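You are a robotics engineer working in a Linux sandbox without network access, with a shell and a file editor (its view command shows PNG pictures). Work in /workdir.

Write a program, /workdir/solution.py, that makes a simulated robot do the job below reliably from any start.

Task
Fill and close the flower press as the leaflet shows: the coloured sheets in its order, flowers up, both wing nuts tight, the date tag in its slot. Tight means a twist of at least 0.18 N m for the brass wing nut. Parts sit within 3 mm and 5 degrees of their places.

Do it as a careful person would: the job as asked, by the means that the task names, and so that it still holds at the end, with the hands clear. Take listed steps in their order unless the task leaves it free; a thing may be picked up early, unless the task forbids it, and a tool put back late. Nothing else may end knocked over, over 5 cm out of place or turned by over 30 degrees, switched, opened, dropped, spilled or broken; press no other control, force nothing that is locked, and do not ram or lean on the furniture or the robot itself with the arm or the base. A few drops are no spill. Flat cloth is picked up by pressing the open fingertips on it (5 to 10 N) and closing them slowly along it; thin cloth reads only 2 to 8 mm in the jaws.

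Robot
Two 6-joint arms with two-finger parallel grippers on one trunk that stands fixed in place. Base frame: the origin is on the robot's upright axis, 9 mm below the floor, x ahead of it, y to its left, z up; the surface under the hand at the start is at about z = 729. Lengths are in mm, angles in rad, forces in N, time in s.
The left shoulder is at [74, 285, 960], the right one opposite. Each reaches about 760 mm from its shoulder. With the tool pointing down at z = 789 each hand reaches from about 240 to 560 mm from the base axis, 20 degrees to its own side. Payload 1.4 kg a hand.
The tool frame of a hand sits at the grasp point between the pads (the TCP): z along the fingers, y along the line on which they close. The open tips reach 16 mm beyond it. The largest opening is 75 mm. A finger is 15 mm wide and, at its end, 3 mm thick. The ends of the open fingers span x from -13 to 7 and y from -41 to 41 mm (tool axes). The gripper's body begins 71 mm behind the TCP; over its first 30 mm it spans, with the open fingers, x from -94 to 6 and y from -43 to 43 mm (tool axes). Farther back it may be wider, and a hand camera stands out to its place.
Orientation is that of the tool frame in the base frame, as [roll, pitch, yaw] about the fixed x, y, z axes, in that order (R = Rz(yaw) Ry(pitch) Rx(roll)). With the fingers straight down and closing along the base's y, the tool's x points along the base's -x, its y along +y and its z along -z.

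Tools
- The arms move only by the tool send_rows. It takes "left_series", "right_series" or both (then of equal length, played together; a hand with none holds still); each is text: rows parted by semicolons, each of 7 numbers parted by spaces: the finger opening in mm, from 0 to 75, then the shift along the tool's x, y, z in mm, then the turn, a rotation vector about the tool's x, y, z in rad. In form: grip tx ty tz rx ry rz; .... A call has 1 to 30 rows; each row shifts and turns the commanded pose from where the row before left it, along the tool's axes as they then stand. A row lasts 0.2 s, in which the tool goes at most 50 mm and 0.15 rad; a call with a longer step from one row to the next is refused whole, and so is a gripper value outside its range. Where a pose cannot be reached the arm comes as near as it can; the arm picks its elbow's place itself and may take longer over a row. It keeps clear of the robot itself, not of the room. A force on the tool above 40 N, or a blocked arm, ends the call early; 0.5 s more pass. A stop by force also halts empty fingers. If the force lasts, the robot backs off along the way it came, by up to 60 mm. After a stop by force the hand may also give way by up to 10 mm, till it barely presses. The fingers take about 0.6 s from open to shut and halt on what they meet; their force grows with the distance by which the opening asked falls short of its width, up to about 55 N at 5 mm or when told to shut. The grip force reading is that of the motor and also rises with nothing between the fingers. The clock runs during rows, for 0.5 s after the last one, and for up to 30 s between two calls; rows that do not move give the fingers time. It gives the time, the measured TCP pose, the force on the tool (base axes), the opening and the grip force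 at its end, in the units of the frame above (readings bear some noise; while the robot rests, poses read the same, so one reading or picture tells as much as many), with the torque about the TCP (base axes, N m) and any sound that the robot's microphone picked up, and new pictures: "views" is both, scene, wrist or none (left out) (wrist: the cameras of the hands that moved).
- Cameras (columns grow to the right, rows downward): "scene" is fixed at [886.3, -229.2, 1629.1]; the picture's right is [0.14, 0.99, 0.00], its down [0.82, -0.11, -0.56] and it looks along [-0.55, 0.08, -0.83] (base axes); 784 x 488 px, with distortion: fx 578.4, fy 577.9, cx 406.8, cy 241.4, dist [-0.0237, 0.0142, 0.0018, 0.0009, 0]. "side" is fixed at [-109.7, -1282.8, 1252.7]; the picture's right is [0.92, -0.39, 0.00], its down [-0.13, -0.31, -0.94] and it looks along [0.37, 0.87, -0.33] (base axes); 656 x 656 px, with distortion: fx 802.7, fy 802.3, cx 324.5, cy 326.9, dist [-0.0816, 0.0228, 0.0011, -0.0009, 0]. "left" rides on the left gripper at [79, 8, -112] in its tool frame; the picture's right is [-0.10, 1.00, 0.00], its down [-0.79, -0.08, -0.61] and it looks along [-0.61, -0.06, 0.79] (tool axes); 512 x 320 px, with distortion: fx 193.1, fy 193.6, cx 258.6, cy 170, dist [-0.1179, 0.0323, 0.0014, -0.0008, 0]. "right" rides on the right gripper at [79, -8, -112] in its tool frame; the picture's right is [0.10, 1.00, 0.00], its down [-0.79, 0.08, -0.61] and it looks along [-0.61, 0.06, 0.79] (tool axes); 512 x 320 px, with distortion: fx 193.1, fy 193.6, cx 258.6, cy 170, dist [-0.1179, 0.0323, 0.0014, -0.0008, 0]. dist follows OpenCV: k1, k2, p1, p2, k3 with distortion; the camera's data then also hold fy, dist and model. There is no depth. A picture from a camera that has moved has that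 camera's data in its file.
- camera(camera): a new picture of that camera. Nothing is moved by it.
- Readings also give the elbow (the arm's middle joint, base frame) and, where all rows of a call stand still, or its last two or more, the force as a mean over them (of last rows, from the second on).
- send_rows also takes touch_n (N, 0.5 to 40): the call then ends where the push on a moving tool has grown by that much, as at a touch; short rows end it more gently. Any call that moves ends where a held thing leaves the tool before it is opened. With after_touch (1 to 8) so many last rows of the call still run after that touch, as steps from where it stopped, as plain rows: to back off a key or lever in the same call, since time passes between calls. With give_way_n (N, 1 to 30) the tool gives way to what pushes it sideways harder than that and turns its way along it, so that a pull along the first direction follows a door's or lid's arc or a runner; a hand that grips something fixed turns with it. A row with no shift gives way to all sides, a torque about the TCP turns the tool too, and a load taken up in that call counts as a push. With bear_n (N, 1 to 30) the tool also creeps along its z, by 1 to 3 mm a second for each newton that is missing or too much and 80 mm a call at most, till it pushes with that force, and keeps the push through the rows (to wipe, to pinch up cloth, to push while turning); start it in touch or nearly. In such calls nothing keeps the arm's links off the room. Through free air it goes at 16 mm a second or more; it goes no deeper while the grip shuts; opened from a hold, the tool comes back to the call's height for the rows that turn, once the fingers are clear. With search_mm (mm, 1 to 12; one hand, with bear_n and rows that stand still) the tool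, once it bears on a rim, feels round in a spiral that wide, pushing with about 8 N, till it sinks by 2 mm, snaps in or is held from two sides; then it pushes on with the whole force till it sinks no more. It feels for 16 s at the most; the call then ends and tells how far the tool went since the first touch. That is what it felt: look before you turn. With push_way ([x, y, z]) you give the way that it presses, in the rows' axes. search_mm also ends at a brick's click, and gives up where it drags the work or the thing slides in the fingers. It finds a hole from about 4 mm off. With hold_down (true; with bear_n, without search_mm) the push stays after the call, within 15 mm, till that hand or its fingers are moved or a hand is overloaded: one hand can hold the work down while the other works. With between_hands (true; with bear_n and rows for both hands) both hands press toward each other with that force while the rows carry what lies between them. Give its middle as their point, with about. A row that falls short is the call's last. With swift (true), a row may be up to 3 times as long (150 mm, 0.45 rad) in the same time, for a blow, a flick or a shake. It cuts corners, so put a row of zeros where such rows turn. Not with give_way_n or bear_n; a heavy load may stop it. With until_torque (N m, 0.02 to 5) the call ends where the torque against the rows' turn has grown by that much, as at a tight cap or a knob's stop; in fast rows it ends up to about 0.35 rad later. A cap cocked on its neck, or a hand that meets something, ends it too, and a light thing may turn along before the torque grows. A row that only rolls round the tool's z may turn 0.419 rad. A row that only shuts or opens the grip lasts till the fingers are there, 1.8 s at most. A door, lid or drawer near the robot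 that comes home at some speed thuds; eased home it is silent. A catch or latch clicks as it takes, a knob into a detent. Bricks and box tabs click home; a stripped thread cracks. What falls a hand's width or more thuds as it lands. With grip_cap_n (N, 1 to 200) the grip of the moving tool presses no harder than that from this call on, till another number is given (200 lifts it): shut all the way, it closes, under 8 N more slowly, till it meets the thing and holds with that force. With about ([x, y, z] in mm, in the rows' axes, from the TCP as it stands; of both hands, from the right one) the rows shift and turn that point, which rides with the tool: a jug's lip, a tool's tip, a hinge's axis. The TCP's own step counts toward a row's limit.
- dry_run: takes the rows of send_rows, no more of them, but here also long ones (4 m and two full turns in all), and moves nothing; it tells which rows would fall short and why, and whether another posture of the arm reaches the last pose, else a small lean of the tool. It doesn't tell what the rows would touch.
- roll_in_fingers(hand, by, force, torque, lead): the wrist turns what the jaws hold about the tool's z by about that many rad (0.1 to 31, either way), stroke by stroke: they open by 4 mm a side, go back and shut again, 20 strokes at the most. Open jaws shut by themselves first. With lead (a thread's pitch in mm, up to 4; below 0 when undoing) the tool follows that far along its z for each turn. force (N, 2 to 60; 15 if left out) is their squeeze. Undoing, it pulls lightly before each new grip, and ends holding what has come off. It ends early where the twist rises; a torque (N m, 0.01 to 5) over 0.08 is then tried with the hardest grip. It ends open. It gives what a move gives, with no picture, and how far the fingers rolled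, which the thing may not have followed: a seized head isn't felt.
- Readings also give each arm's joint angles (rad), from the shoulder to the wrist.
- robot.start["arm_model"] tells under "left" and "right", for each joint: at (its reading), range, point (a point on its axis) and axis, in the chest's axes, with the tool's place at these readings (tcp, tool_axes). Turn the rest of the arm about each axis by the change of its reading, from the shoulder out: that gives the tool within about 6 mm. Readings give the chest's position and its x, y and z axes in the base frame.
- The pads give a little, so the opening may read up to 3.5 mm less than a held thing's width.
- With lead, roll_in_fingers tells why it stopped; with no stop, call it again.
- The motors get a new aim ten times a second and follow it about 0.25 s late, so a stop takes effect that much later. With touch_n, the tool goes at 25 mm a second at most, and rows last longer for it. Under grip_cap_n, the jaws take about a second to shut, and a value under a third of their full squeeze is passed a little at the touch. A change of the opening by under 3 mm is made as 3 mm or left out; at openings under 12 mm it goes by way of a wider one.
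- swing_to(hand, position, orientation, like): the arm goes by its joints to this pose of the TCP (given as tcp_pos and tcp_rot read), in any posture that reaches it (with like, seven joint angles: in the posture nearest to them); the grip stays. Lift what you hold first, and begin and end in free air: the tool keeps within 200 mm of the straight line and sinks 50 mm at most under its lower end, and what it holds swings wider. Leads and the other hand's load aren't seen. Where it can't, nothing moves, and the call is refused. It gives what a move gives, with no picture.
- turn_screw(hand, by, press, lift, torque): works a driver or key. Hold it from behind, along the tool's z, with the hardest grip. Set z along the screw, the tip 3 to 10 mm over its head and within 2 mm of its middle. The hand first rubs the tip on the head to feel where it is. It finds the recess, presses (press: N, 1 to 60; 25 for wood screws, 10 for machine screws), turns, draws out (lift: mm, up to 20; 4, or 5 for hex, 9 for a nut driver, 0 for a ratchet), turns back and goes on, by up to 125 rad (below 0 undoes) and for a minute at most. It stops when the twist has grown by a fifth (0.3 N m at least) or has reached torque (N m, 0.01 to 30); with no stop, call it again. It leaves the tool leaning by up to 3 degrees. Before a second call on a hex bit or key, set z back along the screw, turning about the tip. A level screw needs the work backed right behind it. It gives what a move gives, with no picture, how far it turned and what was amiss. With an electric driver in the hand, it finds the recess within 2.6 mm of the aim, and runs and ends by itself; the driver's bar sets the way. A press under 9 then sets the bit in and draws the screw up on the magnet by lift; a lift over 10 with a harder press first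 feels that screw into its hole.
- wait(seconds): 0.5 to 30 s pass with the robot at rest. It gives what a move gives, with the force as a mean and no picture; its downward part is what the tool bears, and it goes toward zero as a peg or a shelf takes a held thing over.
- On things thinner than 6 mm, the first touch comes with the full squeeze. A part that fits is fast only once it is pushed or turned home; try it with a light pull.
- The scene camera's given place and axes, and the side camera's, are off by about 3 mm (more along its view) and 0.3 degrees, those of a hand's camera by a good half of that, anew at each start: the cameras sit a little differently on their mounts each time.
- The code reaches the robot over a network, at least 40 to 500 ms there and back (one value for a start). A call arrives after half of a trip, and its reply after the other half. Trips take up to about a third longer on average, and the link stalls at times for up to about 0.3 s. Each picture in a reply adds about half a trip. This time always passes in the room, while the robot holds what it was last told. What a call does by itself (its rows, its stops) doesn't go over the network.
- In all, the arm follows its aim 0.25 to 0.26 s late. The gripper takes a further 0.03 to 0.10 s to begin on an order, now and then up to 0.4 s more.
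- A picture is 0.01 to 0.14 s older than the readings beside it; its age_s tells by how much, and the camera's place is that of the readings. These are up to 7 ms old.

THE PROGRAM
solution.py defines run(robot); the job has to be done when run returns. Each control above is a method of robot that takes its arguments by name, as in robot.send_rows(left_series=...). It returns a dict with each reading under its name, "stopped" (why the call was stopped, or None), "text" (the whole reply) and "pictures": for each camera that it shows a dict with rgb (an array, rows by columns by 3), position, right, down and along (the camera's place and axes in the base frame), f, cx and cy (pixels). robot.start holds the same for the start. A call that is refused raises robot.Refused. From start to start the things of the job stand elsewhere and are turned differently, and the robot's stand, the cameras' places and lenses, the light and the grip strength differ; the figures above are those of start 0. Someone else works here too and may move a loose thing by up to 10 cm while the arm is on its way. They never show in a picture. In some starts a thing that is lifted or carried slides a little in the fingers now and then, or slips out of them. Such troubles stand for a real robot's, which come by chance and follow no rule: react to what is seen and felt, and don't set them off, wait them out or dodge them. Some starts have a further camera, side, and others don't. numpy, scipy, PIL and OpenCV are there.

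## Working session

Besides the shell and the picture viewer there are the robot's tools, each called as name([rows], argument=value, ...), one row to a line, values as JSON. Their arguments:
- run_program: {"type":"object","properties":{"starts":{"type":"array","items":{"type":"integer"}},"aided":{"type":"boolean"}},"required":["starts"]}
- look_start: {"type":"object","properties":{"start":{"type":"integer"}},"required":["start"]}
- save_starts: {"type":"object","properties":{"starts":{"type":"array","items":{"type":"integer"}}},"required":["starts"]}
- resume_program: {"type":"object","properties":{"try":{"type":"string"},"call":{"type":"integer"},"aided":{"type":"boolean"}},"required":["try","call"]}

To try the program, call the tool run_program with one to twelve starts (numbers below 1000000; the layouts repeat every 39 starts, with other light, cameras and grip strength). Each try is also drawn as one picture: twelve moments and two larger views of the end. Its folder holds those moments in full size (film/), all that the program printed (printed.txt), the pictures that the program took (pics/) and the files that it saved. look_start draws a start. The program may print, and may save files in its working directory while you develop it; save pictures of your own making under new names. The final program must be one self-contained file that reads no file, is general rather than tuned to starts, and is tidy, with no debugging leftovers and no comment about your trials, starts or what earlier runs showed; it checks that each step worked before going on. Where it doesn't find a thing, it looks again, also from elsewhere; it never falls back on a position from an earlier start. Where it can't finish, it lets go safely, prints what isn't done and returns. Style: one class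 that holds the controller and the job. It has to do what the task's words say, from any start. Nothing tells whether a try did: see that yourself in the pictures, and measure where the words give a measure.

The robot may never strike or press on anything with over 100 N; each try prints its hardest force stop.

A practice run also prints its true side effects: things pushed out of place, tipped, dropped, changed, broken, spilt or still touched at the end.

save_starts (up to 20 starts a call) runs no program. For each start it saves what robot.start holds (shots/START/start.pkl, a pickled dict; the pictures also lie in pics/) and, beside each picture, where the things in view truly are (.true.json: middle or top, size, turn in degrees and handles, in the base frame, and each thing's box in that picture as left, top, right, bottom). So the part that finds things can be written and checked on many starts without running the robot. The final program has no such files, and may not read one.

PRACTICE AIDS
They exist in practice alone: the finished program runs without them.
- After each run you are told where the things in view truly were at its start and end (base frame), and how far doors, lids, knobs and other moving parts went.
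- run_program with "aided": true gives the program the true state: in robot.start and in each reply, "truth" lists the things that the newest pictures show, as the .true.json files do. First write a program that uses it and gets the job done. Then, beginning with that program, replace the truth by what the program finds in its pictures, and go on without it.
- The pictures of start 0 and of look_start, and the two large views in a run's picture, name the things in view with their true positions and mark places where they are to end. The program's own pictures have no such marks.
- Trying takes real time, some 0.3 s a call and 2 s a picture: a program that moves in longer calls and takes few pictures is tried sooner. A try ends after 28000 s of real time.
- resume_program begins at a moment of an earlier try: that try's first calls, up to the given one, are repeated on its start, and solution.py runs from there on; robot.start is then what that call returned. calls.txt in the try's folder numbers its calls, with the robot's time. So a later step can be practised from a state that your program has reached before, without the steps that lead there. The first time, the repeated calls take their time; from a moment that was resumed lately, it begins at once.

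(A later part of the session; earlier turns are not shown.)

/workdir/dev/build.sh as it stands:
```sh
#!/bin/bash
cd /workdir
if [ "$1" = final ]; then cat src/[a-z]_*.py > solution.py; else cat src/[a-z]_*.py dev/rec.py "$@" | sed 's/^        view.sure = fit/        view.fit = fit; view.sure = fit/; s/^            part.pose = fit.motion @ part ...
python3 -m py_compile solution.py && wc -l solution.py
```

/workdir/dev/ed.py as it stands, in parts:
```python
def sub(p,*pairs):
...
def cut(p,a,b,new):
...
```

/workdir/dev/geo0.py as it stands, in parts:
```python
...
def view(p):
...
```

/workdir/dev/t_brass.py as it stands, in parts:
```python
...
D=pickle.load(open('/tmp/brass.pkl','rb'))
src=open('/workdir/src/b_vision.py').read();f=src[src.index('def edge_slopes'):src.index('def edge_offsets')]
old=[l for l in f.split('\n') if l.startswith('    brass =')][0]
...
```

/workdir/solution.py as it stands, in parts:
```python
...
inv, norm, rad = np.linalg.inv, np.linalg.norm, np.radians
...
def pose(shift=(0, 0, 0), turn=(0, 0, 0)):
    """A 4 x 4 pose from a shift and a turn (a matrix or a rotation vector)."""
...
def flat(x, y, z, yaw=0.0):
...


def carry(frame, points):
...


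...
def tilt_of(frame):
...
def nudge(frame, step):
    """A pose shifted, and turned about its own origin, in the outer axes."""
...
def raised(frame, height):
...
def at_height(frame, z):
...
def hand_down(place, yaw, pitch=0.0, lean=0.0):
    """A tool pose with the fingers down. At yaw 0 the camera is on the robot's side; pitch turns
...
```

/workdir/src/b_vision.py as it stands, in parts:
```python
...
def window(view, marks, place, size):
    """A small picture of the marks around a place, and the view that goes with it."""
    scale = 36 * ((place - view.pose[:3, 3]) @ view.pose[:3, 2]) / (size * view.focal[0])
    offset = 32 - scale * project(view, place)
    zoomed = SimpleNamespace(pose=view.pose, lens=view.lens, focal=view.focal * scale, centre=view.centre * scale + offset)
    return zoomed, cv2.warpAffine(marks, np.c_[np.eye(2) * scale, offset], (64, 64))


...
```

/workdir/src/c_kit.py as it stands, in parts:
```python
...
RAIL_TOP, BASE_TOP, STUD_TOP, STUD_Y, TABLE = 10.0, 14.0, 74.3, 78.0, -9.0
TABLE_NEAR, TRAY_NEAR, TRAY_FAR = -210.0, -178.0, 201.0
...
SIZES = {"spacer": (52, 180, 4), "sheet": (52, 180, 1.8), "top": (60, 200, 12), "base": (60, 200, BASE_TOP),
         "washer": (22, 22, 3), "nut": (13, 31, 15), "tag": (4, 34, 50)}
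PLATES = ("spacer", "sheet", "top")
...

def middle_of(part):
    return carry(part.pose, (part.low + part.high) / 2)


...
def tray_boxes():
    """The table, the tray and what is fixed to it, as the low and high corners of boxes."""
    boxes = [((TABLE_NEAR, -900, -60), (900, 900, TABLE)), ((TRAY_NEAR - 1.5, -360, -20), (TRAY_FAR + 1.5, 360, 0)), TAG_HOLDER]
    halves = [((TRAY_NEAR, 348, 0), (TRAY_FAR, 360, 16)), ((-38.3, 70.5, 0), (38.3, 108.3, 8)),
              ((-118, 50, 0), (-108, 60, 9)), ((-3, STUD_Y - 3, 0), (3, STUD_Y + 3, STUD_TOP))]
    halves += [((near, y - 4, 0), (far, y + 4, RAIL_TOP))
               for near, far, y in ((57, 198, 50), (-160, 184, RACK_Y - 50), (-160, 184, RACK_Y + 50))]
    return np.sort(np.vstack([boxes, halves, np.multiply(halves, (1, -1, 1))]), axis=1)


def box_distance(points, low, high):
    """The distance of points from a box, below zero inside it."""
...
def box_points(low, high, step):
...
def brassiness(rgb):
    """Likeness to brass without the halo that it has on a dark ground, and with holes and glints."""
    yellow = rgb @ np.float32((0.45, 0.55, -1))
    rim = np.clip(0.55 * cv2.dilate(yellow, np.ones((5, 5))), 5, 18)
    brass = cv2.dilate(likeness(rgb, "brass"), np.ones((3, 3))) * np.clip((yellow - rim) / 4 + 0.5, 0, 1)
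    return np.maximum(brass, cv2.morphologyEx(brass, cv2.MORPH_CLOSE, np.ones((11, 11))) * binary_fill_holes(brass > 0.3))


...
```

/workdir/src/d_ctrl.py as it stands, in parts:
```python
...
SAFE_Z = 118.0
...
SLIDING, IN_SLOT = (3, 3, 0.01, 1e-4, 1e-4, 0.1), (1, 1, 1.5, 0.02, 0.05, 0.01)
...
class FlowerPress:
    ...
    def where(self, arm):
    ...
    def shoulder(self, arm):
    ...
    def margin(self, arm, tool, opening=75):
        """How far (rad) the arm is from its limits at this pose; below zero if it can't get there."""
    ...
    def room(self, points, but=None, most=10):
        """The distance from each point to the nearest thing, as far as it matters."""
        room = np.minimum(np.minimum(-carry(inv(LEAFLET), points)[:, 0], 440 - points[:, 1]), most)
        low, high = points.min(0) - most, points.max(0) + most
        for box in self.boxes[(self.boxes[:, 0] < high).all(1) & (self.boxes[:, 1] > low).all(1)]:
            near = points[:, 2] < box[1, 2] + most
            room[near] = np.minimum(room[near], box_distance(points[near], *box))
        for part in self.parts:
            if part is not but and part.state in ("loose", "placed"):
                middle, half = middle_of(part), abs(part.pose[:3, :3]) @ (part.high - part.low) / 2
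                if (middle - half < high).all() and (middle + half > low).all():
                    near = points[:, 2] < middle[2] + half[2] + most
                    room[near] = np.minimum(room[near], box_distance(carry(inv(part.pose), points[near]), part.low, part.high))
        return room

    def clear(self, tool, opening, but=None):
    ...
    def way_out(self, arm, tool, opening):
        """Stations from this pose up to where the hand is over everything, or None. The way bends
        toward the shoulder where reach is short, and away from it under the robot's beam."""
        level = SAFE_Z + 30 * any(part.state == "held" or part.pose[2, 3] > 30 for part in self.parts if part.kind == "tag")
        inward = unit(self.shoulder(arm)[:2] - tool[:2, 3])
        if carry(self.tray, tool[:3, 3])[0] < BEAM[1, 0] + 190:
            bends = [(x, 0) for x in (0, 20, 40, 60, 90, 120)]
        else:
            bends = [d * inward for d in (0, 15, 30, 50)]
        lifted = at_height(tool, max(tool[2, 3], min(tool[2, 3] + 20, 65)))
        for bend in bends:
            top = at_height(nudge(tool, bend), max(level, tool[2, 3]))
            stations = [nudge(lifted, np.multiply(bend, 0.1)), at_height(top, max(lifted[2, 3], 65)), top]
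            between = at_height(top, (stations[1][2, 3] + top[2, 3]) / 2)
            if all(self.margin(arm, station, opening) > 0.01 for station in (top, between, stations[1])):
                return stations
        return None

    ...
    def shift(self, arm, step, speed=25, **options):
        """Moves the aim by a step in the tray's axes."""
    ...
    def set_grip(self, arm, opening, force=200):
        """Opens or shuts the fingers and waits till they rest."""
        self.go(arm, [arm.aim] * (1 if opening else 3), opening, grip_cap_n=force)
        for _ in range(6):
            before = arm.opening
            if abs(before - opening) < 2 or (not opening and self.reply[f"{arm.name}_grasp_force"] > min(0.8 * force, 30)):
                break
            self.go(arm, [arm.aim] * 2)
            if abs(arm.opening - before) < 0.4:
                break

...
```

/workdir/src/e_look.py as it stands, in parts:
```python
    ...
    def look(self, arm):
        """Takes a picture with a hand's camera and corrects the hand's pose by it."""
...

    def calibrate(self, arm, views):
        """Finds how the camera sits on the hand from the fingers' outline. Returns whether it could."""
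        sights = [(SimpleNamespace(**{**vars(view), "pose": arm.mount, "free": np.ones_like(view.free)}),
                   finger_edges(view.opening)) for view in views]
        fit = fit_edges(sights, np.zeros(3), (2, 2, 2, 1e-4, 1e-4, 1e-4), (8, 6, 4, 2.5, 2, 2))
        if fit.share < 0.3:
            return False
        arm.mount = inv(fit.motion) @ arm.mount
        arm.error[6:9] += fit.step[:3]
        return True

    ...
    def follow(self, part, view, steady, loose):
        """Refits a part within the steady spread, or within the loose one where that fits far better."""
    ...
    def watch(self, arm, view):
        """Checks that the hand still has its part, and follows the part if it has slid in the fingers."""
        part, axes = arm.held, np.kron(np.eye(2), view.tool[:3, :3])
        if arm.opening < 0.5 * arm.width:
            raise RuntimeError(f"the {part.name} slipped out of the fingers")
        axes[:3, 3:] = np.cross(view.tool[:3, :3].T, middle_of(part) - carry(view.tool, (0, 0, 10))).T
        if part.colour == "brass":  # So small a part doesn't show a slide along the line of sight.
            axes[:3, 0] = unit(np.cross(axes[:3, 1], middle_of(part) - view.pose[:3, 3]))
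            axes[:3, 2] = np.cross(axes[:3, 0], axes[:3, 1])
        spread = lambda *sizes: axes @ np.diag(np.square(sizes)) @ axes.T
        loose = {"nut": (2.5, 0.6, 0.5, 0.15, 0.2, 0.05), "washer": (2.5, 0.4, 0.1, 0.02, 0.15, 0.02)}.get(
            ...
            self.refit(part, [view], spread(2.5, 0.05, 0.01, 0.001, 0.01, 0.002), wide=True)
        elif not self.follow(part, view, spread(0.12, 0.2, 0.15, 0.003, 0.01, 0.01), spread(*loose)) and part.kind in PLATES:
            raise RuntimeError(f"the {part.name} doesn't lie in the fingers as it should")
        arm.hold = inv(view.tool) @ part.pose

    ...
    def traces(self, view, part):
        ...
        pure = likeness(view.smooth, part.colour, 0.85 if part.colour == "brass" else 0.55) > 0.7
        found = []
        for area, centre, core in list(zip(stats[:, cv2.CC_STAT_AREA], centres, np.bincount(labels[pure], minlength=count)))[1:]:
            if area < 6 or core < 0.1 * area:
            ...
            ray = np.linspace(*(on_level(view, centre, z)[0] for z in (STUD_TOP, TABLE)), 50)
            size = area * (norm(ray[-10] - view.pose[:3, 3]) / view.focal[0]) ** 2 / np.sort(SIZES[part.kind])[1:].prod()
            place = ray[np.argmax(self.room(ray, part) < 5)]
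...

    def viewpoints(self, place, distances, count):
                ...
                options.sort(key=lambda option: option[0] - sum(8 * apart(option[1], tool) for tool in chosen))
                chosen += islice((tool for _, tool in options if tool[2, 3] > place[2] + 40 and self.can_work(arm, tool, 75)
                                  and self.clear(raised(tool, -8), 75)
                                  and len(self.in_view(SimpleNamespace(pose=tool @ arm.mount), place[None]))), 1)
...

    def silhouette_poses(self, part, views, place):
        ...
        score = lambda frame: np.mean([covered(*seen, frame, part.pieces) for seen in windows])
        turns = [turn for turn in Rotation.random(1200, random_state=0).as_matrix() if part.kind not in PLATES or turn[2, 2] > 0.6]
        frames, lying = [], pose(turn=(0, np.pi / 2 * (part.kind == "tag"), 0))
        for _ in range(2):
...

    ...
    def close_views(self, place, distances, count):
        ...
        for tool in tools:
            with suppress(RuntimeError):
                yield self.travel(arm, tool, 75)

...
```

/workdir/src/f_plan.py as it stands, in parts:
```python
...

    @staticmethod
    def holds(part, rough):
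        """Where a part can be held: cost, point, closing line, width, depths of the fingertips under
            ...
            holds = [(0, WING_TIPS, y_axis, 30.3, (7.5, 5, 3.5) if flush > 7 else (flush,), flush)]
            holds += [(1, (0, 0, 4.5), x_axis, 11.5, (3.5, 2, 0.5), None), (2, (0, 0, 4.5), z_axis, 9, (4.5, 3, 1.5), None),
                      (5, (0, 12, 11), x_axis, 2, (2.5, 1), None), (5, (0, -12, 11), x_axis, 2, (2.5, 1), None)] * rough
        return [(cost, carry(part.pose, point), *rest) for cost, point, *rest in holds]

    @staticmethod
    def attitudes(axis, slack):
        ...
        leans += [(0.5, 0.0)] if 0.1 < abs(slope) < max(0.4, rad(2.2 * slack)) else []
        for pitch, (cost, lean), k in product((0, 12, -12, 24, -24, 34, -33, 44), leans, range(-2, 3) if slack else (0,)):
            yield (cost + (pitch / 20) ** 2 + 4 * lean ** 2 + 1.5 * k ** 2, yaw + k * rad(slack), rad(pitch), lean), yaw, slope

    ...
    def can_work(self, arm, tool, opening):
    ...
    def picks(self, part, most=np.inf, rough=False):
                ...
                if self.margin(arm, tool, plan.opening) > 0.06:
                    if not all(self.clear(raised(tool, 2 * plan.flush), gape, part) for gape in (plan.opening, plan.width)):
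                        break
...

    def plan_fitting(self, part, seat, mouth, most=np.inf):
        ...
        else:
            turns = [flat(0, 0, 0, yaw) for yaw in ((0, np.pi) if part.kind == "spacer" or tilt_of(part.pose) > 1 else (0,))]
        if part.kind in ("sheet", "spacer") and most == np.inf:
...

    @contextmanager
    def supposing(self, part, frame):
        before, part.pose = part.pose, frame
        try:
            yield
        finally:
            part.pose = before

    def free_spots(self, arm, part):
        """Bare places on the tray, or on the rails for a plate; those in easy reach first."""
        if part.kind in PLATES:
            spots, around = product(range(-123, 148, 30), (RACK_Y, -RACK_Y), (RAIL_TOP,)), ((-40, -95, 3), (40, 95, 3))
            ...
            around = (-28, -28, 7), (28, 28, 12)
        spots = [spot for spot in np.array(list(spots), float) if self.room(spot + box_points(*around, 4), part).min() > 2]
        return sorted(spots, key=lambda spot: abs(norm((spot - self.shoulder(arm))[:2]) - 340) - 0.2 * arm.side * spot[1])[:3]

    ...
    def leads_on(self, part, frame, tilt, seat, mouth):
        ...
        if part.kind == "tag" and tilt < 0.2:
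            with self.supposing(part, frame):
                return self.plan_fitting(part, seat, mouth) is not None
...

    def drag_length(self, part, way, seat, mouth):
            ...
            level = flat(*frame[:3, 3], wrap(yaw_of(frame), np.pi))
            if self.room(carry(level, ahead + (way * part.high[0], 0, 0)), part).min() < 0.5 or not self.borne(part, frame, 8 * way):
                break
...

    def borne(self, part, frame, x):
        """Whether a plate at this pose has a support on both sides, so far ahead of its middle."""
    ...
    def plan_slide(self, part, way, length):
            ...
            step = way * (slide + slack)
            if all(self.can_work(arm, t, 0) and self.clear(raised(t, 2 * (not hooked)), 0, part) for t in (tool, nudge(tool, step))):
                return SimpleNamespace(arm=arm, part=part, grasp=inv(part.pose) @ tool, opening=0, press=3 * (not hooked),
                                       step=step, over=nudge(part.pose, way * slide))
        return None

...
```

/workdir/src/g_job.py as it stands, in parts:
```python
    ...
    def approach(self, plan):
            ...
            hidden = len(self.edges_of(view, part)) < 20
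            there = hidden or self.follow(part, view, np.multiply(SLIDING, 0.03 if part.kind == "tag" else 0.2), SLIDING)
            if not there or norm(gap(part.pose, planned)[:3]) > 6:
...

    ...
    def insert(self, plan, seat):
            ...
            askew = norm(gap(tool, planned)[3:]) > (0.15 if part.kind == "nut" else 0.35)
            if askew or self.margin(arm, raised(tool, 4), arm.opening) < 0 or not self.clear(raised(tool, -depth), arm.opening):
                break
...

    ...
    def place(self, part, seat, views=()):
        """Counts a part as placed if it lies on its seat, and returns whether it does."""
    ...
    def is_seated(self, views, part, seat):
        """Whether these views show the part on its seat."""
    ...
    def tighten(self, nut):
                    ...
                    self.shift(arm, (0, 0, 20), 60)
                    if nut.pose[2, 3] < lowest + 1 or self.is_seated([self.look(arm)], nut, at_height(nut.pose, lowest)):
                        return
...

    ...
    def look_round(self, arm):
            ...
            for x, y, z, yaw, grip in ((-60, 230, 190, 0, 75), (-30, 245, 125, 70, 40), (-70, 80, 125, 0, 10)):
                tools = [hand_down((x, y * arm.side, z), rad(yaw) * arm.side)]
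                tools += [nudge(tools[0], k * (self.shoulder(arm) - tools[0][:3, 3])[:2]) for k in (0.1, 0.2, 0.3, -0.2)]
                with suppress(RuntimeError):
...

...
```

```bash
cd /workdir/dev; cat > /tmp/e.py <<'E'
from ed import *
sub('src/b_vision.py',('''lens=view.lens, focal=view.focal * scale, centre=view.centre * scale + offset)''','''lens=view.lens, focal=view.focal * scale,
                             centre=view.centre * scale + offset)'''))
sub('src/c_kit.py',('''    boxes = [((TABLE_NEAR, -900, -60), (900, 900, TABLE)), ((TRAY_NEAR''','''    boxes = [((TABLE_NEAR, -900, -60), (900, 900, TABLE)),
             ((TRAY_NEAR'''),
('''    return np.maximum(brass, cv2.morphologyEx(brass, cv2.MORPH_CLOSE, np.ones((11, 11))) * binary_fill_holes(brass > 0.3))''',
'''    closed = cv2.morphologyEx(brass, cv2.MORPH_CLOSE, np.ones((11, 11)))
    return np.maximum(brass, closed * binary_fill_holes(brass > 0.3))'''),
('''def middle_of(part):''','''@contextmanager
def supposing(part, frame):
    """Gives a part another pose for a while, to plan from there."""
    before, part.pose = part.pose, frame
    try:
        yield
    finally:
        part.pose = before


def middle_of(part):'''))
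sub('src/d_ctrl.py',('''                    room[near] = np.minimum(room[near], box_distance(carry(inv(part.pose), points[near]), part.low, part.high))''',
'''                    local = carry(inv(part.pose), points[near])
                    room[near] = np.minimum(room[near], box_distance(local, part.low, part.high))'''),
('''        level = SAFE_Z + 30 * any(part.state == "held" or part.pose[2, 3] > 30 for part in self.parts if part.kind == "tag")
''','''        tag_is_up = any(part.state == "held" or part.pose[2, 3] > 30 for part in self.parts if part.kind == "tag")
        level = SAFE_Z + 30 * tag_is_up
'''),
('''            before = arm.opening
            if abs(before - opening) < 2 or (not opening and self.reply[f"{arm.name}_grasp_force"] > min(0.8 * force, 30)):''',
'''            before, squeeze = arm.opening, self.reply[f"{arm.name}_grasp_force"]
            if abs(before - opening) < 2 or (not opening and squeeze > min(0.8 * force, 30)):'''))
sub('src/e_look.py',('''        elif not self.follow(part, view, spread(0.12, 0.2, 0.15, 0.003, 0.01, 0.01), spread(*loose)) and part.kind in PLATES:
            raise RuntimeError(f"the {part.name} doesn't lie in the fingers as it should")''',
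'''        else:
            seen = self.follow(part, view, spread(0.12, 0.2, 0.15, 0.003, 0.01, 0.01), spread(*loose))
            if not seen and part.kind in PLATES:
                raise RuntimeError(f"the {part.name} doesn't lie in the fingers as it should")'''),
('''        found = []
        for area, centre, core in list(zip(stats[:, cv2.CC_STAT_AREA], centres, np.bincount(labels[pure], minlength=count)))[1:]:''',
'''        cores, found = np.bincount(labels[pure], minlength=count), []
        for area, centre, core in zip(stats[1:, cv2.CC_STAT_AREA], centres[1:], cores[1:]):'''),
('''            size = area * (norm(ray[-10] - view.pose[:3, 3]) / view.focal[0]) ** 2 / np.sort(SIZES[part.kind])[1:].prod()''',
'''            pixel_width = norm(ray[-10] - view.pose[:3, 3]) / view.focal[0]
            size = area * pixel_width ** 2 / np.sort(SIZES[part.kind])[1:].prod()'''),
('''if tool[2, 3] > place[2] + 40 and self.can_work(arm, tool, 75)
                                  and self.clear(raised(tool, -8), 75)''','''if tool[2, 3] > place[2] + 40
                                  and self.can_work(arm, tool, 75) and self.clear(raised(tool, -8), 75)'''),
('''        turns = [turn for turn in Rotation.random(1200, random_state=0).as_matrix() if part.kind not in PLATES or turn[2, 2] > 0.6]''',
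'''        turns = [turn for turn in Rotation.random(1200, random_state=0).as_matrix()
                 if part.kind not in PLATES or turn[2, 2] > 0.6]'''),
('''    def calibrate(self, arm, views):''','''    @staticmethod
    def calibrate(arm, views):'''))
cut('src/f_plan.py','    @contextmanager','    def free_spots','')
sub('src/f_plan.py',('self.supposing','supposing'),
('''            holds += [(1, (0, 0, 4.5), x_axis, 11.5, (3.5, 2, 0.5), None), (2, (0, 0, 4.5), z_axis, 9, (4.5, 3, 1.5), None),
                      (5, (0, 12, 11), x_axis, 2, (2.5, 1), None), (5, (0, -12, 11), x_axis, 2, (2.5, 1), None)] * rough''',
'''            holds += [(1, (0, 0, 4.5), x_axis, 11.5, (3.5, 2, 0.5), None),
                      (2, (0, 0, 4.5), z_axis, 9, (4.5, 3, 1.5), None),
                      (5, (0, 12, 11), x_axis, 2, (2.5, 1), None),
                      (5, (0, -12, 11), x_axis, 2, (2.5, 1), None)] * rough'''),
('''        for pitch, (cost, lean), k in product((0, 12, -12, 24, -24, 34, -33, 44), leans, range(-2, 3) if slack else (0,)):
            yield (cost + (pitch / 20) ** 2 + 4 * lean ** 2 + 1.5 * k ** 2, yaw + k * rad(slack), rad(pitch), lean), yaw, slope''',
'''        pitches = (0, 12, -12, 24, -24, 34, -33, 44)
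        for pitch, (cost, lean), k in product(pitches, leans, range(-2, 3) if slack else (0,)):
            cost += (pitch / 20) ** 2 + 4 * lean ** 2 + 1.5 * k ** 2
            yield (cost, yaw + k * rad(slack), rad(pitch), lean), yaw, slope'''),
('''                    if not all(self.clear(raised(tool, 2 * plan.flush), gape, part) for gape in (plan.opening, plan.width)):''',
'''                    lowest = raised(tool, 2 * plan.flush)
                    if not all(self.clear(lowest, gape, part) for gape in (plan.opening, plan.width)):'''),
('''            turns = [flat(0, 0, 0, yaw) for yaw in ((0, np.pi) if part.kind == "spacer" or tilt_of(part.pose) > 1 else (0,))]''',
'''            either_way = part.kind == "spacer" or tilt_of(part.pose) > 1
            turns = [flat(0, 0, 0, yaw) for yaw in ((0, np.pi) if either_way else (0,))]'''),
('''        spots = [spot for spot in np.array(list(spots), float) if self.room(spot + box_points(*around, 4), part).min() > 2]
        return sorted(spots, key=lambda spot: abs(norm((spot - self.shoulder(arm))[:2]) - 340) - 0.2 * arm.side * spot[1])[:3]''',
'''        is_bare = lambda spot: self.room(spot + box_points(*around, 4), part).min() > 2
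        effort = lambda spot: abs(norm((spot - self.shoulder(arm))[:2]) - 340) - 0.2 * arm.side * spot[1]
        return sorted(filter(is_bare, np.array(list(spots), float)), key=effort)[:3]'''),
('''            if self.room(carry(level, ahead + (way * part.high[0], 0, 0)), part).min() < 0.5 or not self.borne(part, frame, 8 * way):''',
'''            blocked = self.room(carry(level, ahead + (way * part.high[0], 0, 0)), part).min() < 0.5
            if blocked or not self.borne(part, frame, 8 * way):'''),
('''            if all(self.can_work(arm, t, 0) and self.clear(raised(t, 2 * (not hooked)), 0, part) for t in (tool, nudge(tool, step))):
                return SimpleNamespace(arm=arm, part=part, grasp=inv(part.pose) @ tool, opening=0, press=3 * (not hooked),
                                       step=step, over=nudge(part.pose, way * slide))''',
'''            if all(self.can_work(arm, end, 0) and self.clear(raised(end, 2 * (not hooked)), 0, part)
                   for end in (tool, nudge(tool, step))):
                return SimpleNamespace(arm=arm, part=part, grasp=inv(part.pose) @ tool, opening=0,
                                       press=3 * (not hooked), step=step, over=nudge(part.pose, way * slide))'''))
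sub('src/g_job.py',('''            there = hidden or self.follow(part, view, np.multiply(SLIDING, 0.03 if part.kind == "tag" else 0.2), SLIDING)''',
'''            steady = np.multiply(SLIDING, 0.03 if part.kind == "tag" else 0.2)
            there = hidden or self.follow(part, view, steady, SLIDING)'''),
('''            if askew or self.margin(arm, raised(tool, 4), arm.opening) < 0 or not self.clear(raised(tool, -depth), arm.opening):''',
'''            in_reach = self.margin(arm, raised(tool, 4), arm.opening) >= 0
            if askew or not in_reach or not self.clear(raised(tool, -depth), arm.opening):'''),
('''                with suppress(RuntimeError):
                    self.shift(arm, (0, 0, min(0, 3 - self.room(carry(self.where(arm), points), most=150).min())), touch_n=4)''',
'''                room = self.room(carry(self.where(arm), points), most=150).min()
                with suppress(RuntimeError):
                    self.shift(arm, (0, 0, min(0, 3 - room)), touch_n=4)'''),
('''                    if nut.pose[2, 3] < lowest + 1 or self.is_seated([self.look(arm)], nut, at_height(nut.pose, lowest)):''',
'''                    seat = at_height(nut.pose, lowest)
                    if nut.pose[2, 3] < lowest + 1 or self.is_seated([self.look(arm)], nut, seat):'''),
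('''                tools = [hand_down((x, y * arm.side, z), rad(yaw) * arm.side)]
                tools += [nudge(tools[0], k * (self.shoulder(arm) - tools[0][:3, 3])[:2]) for k in (0.1, 0.2, 0.3, -0.2)]''',
'''                best = hand_down((x, y * arm.side, z), rad(yaw) * arm.side)
                tools = [nudge(best, k * (self.shoulder(arm) - best[:3, 3])[:2]) for k in (0, 0.1, 0.2, 0.3, -0.2)]'''))
E
PYTHONPATH=. python3 /tmp/e.py; ./build.sh final; awk 'length($0)>120' ../solution.py; cat ../src/z_run.py; python3 t_chain.py 3; timeout 500 python3 t_plan.py 0 1 2 4 | cut -c1-200
```

```text
1861 solution.py


def run(robot):
    FlowerPress(robot).run()
3 0s T119@-167,-174 w30 p-33>41 fit
3 2s T119@-163,-44 w30 p0>85 w30 p-33>39 fit
0 1s H-100:l15
1 5s H-80:r30 H-16:r30 H-80:l30 D-24:l40 H-64:l40 top:l90/-33/0/o62
2 9s spa:l-90/34/0/o-0 spa:l-90/34/0/o-0 H-100:r30 H-16:r30 H-220:l30 D-24:r40 H-64:r40 top:r-90/-12/4/o-64
4 11s pin:r90/34/0/o0 spa:l-90/34/0/o-30 H-116:r30 H-16:l30 spa:l90/-24/-4/o68 H-120:l30 D-24:l40 D-24:l40 H-40:l40 top:l90/-12/-9/o68 tag:l-90/34/0
```

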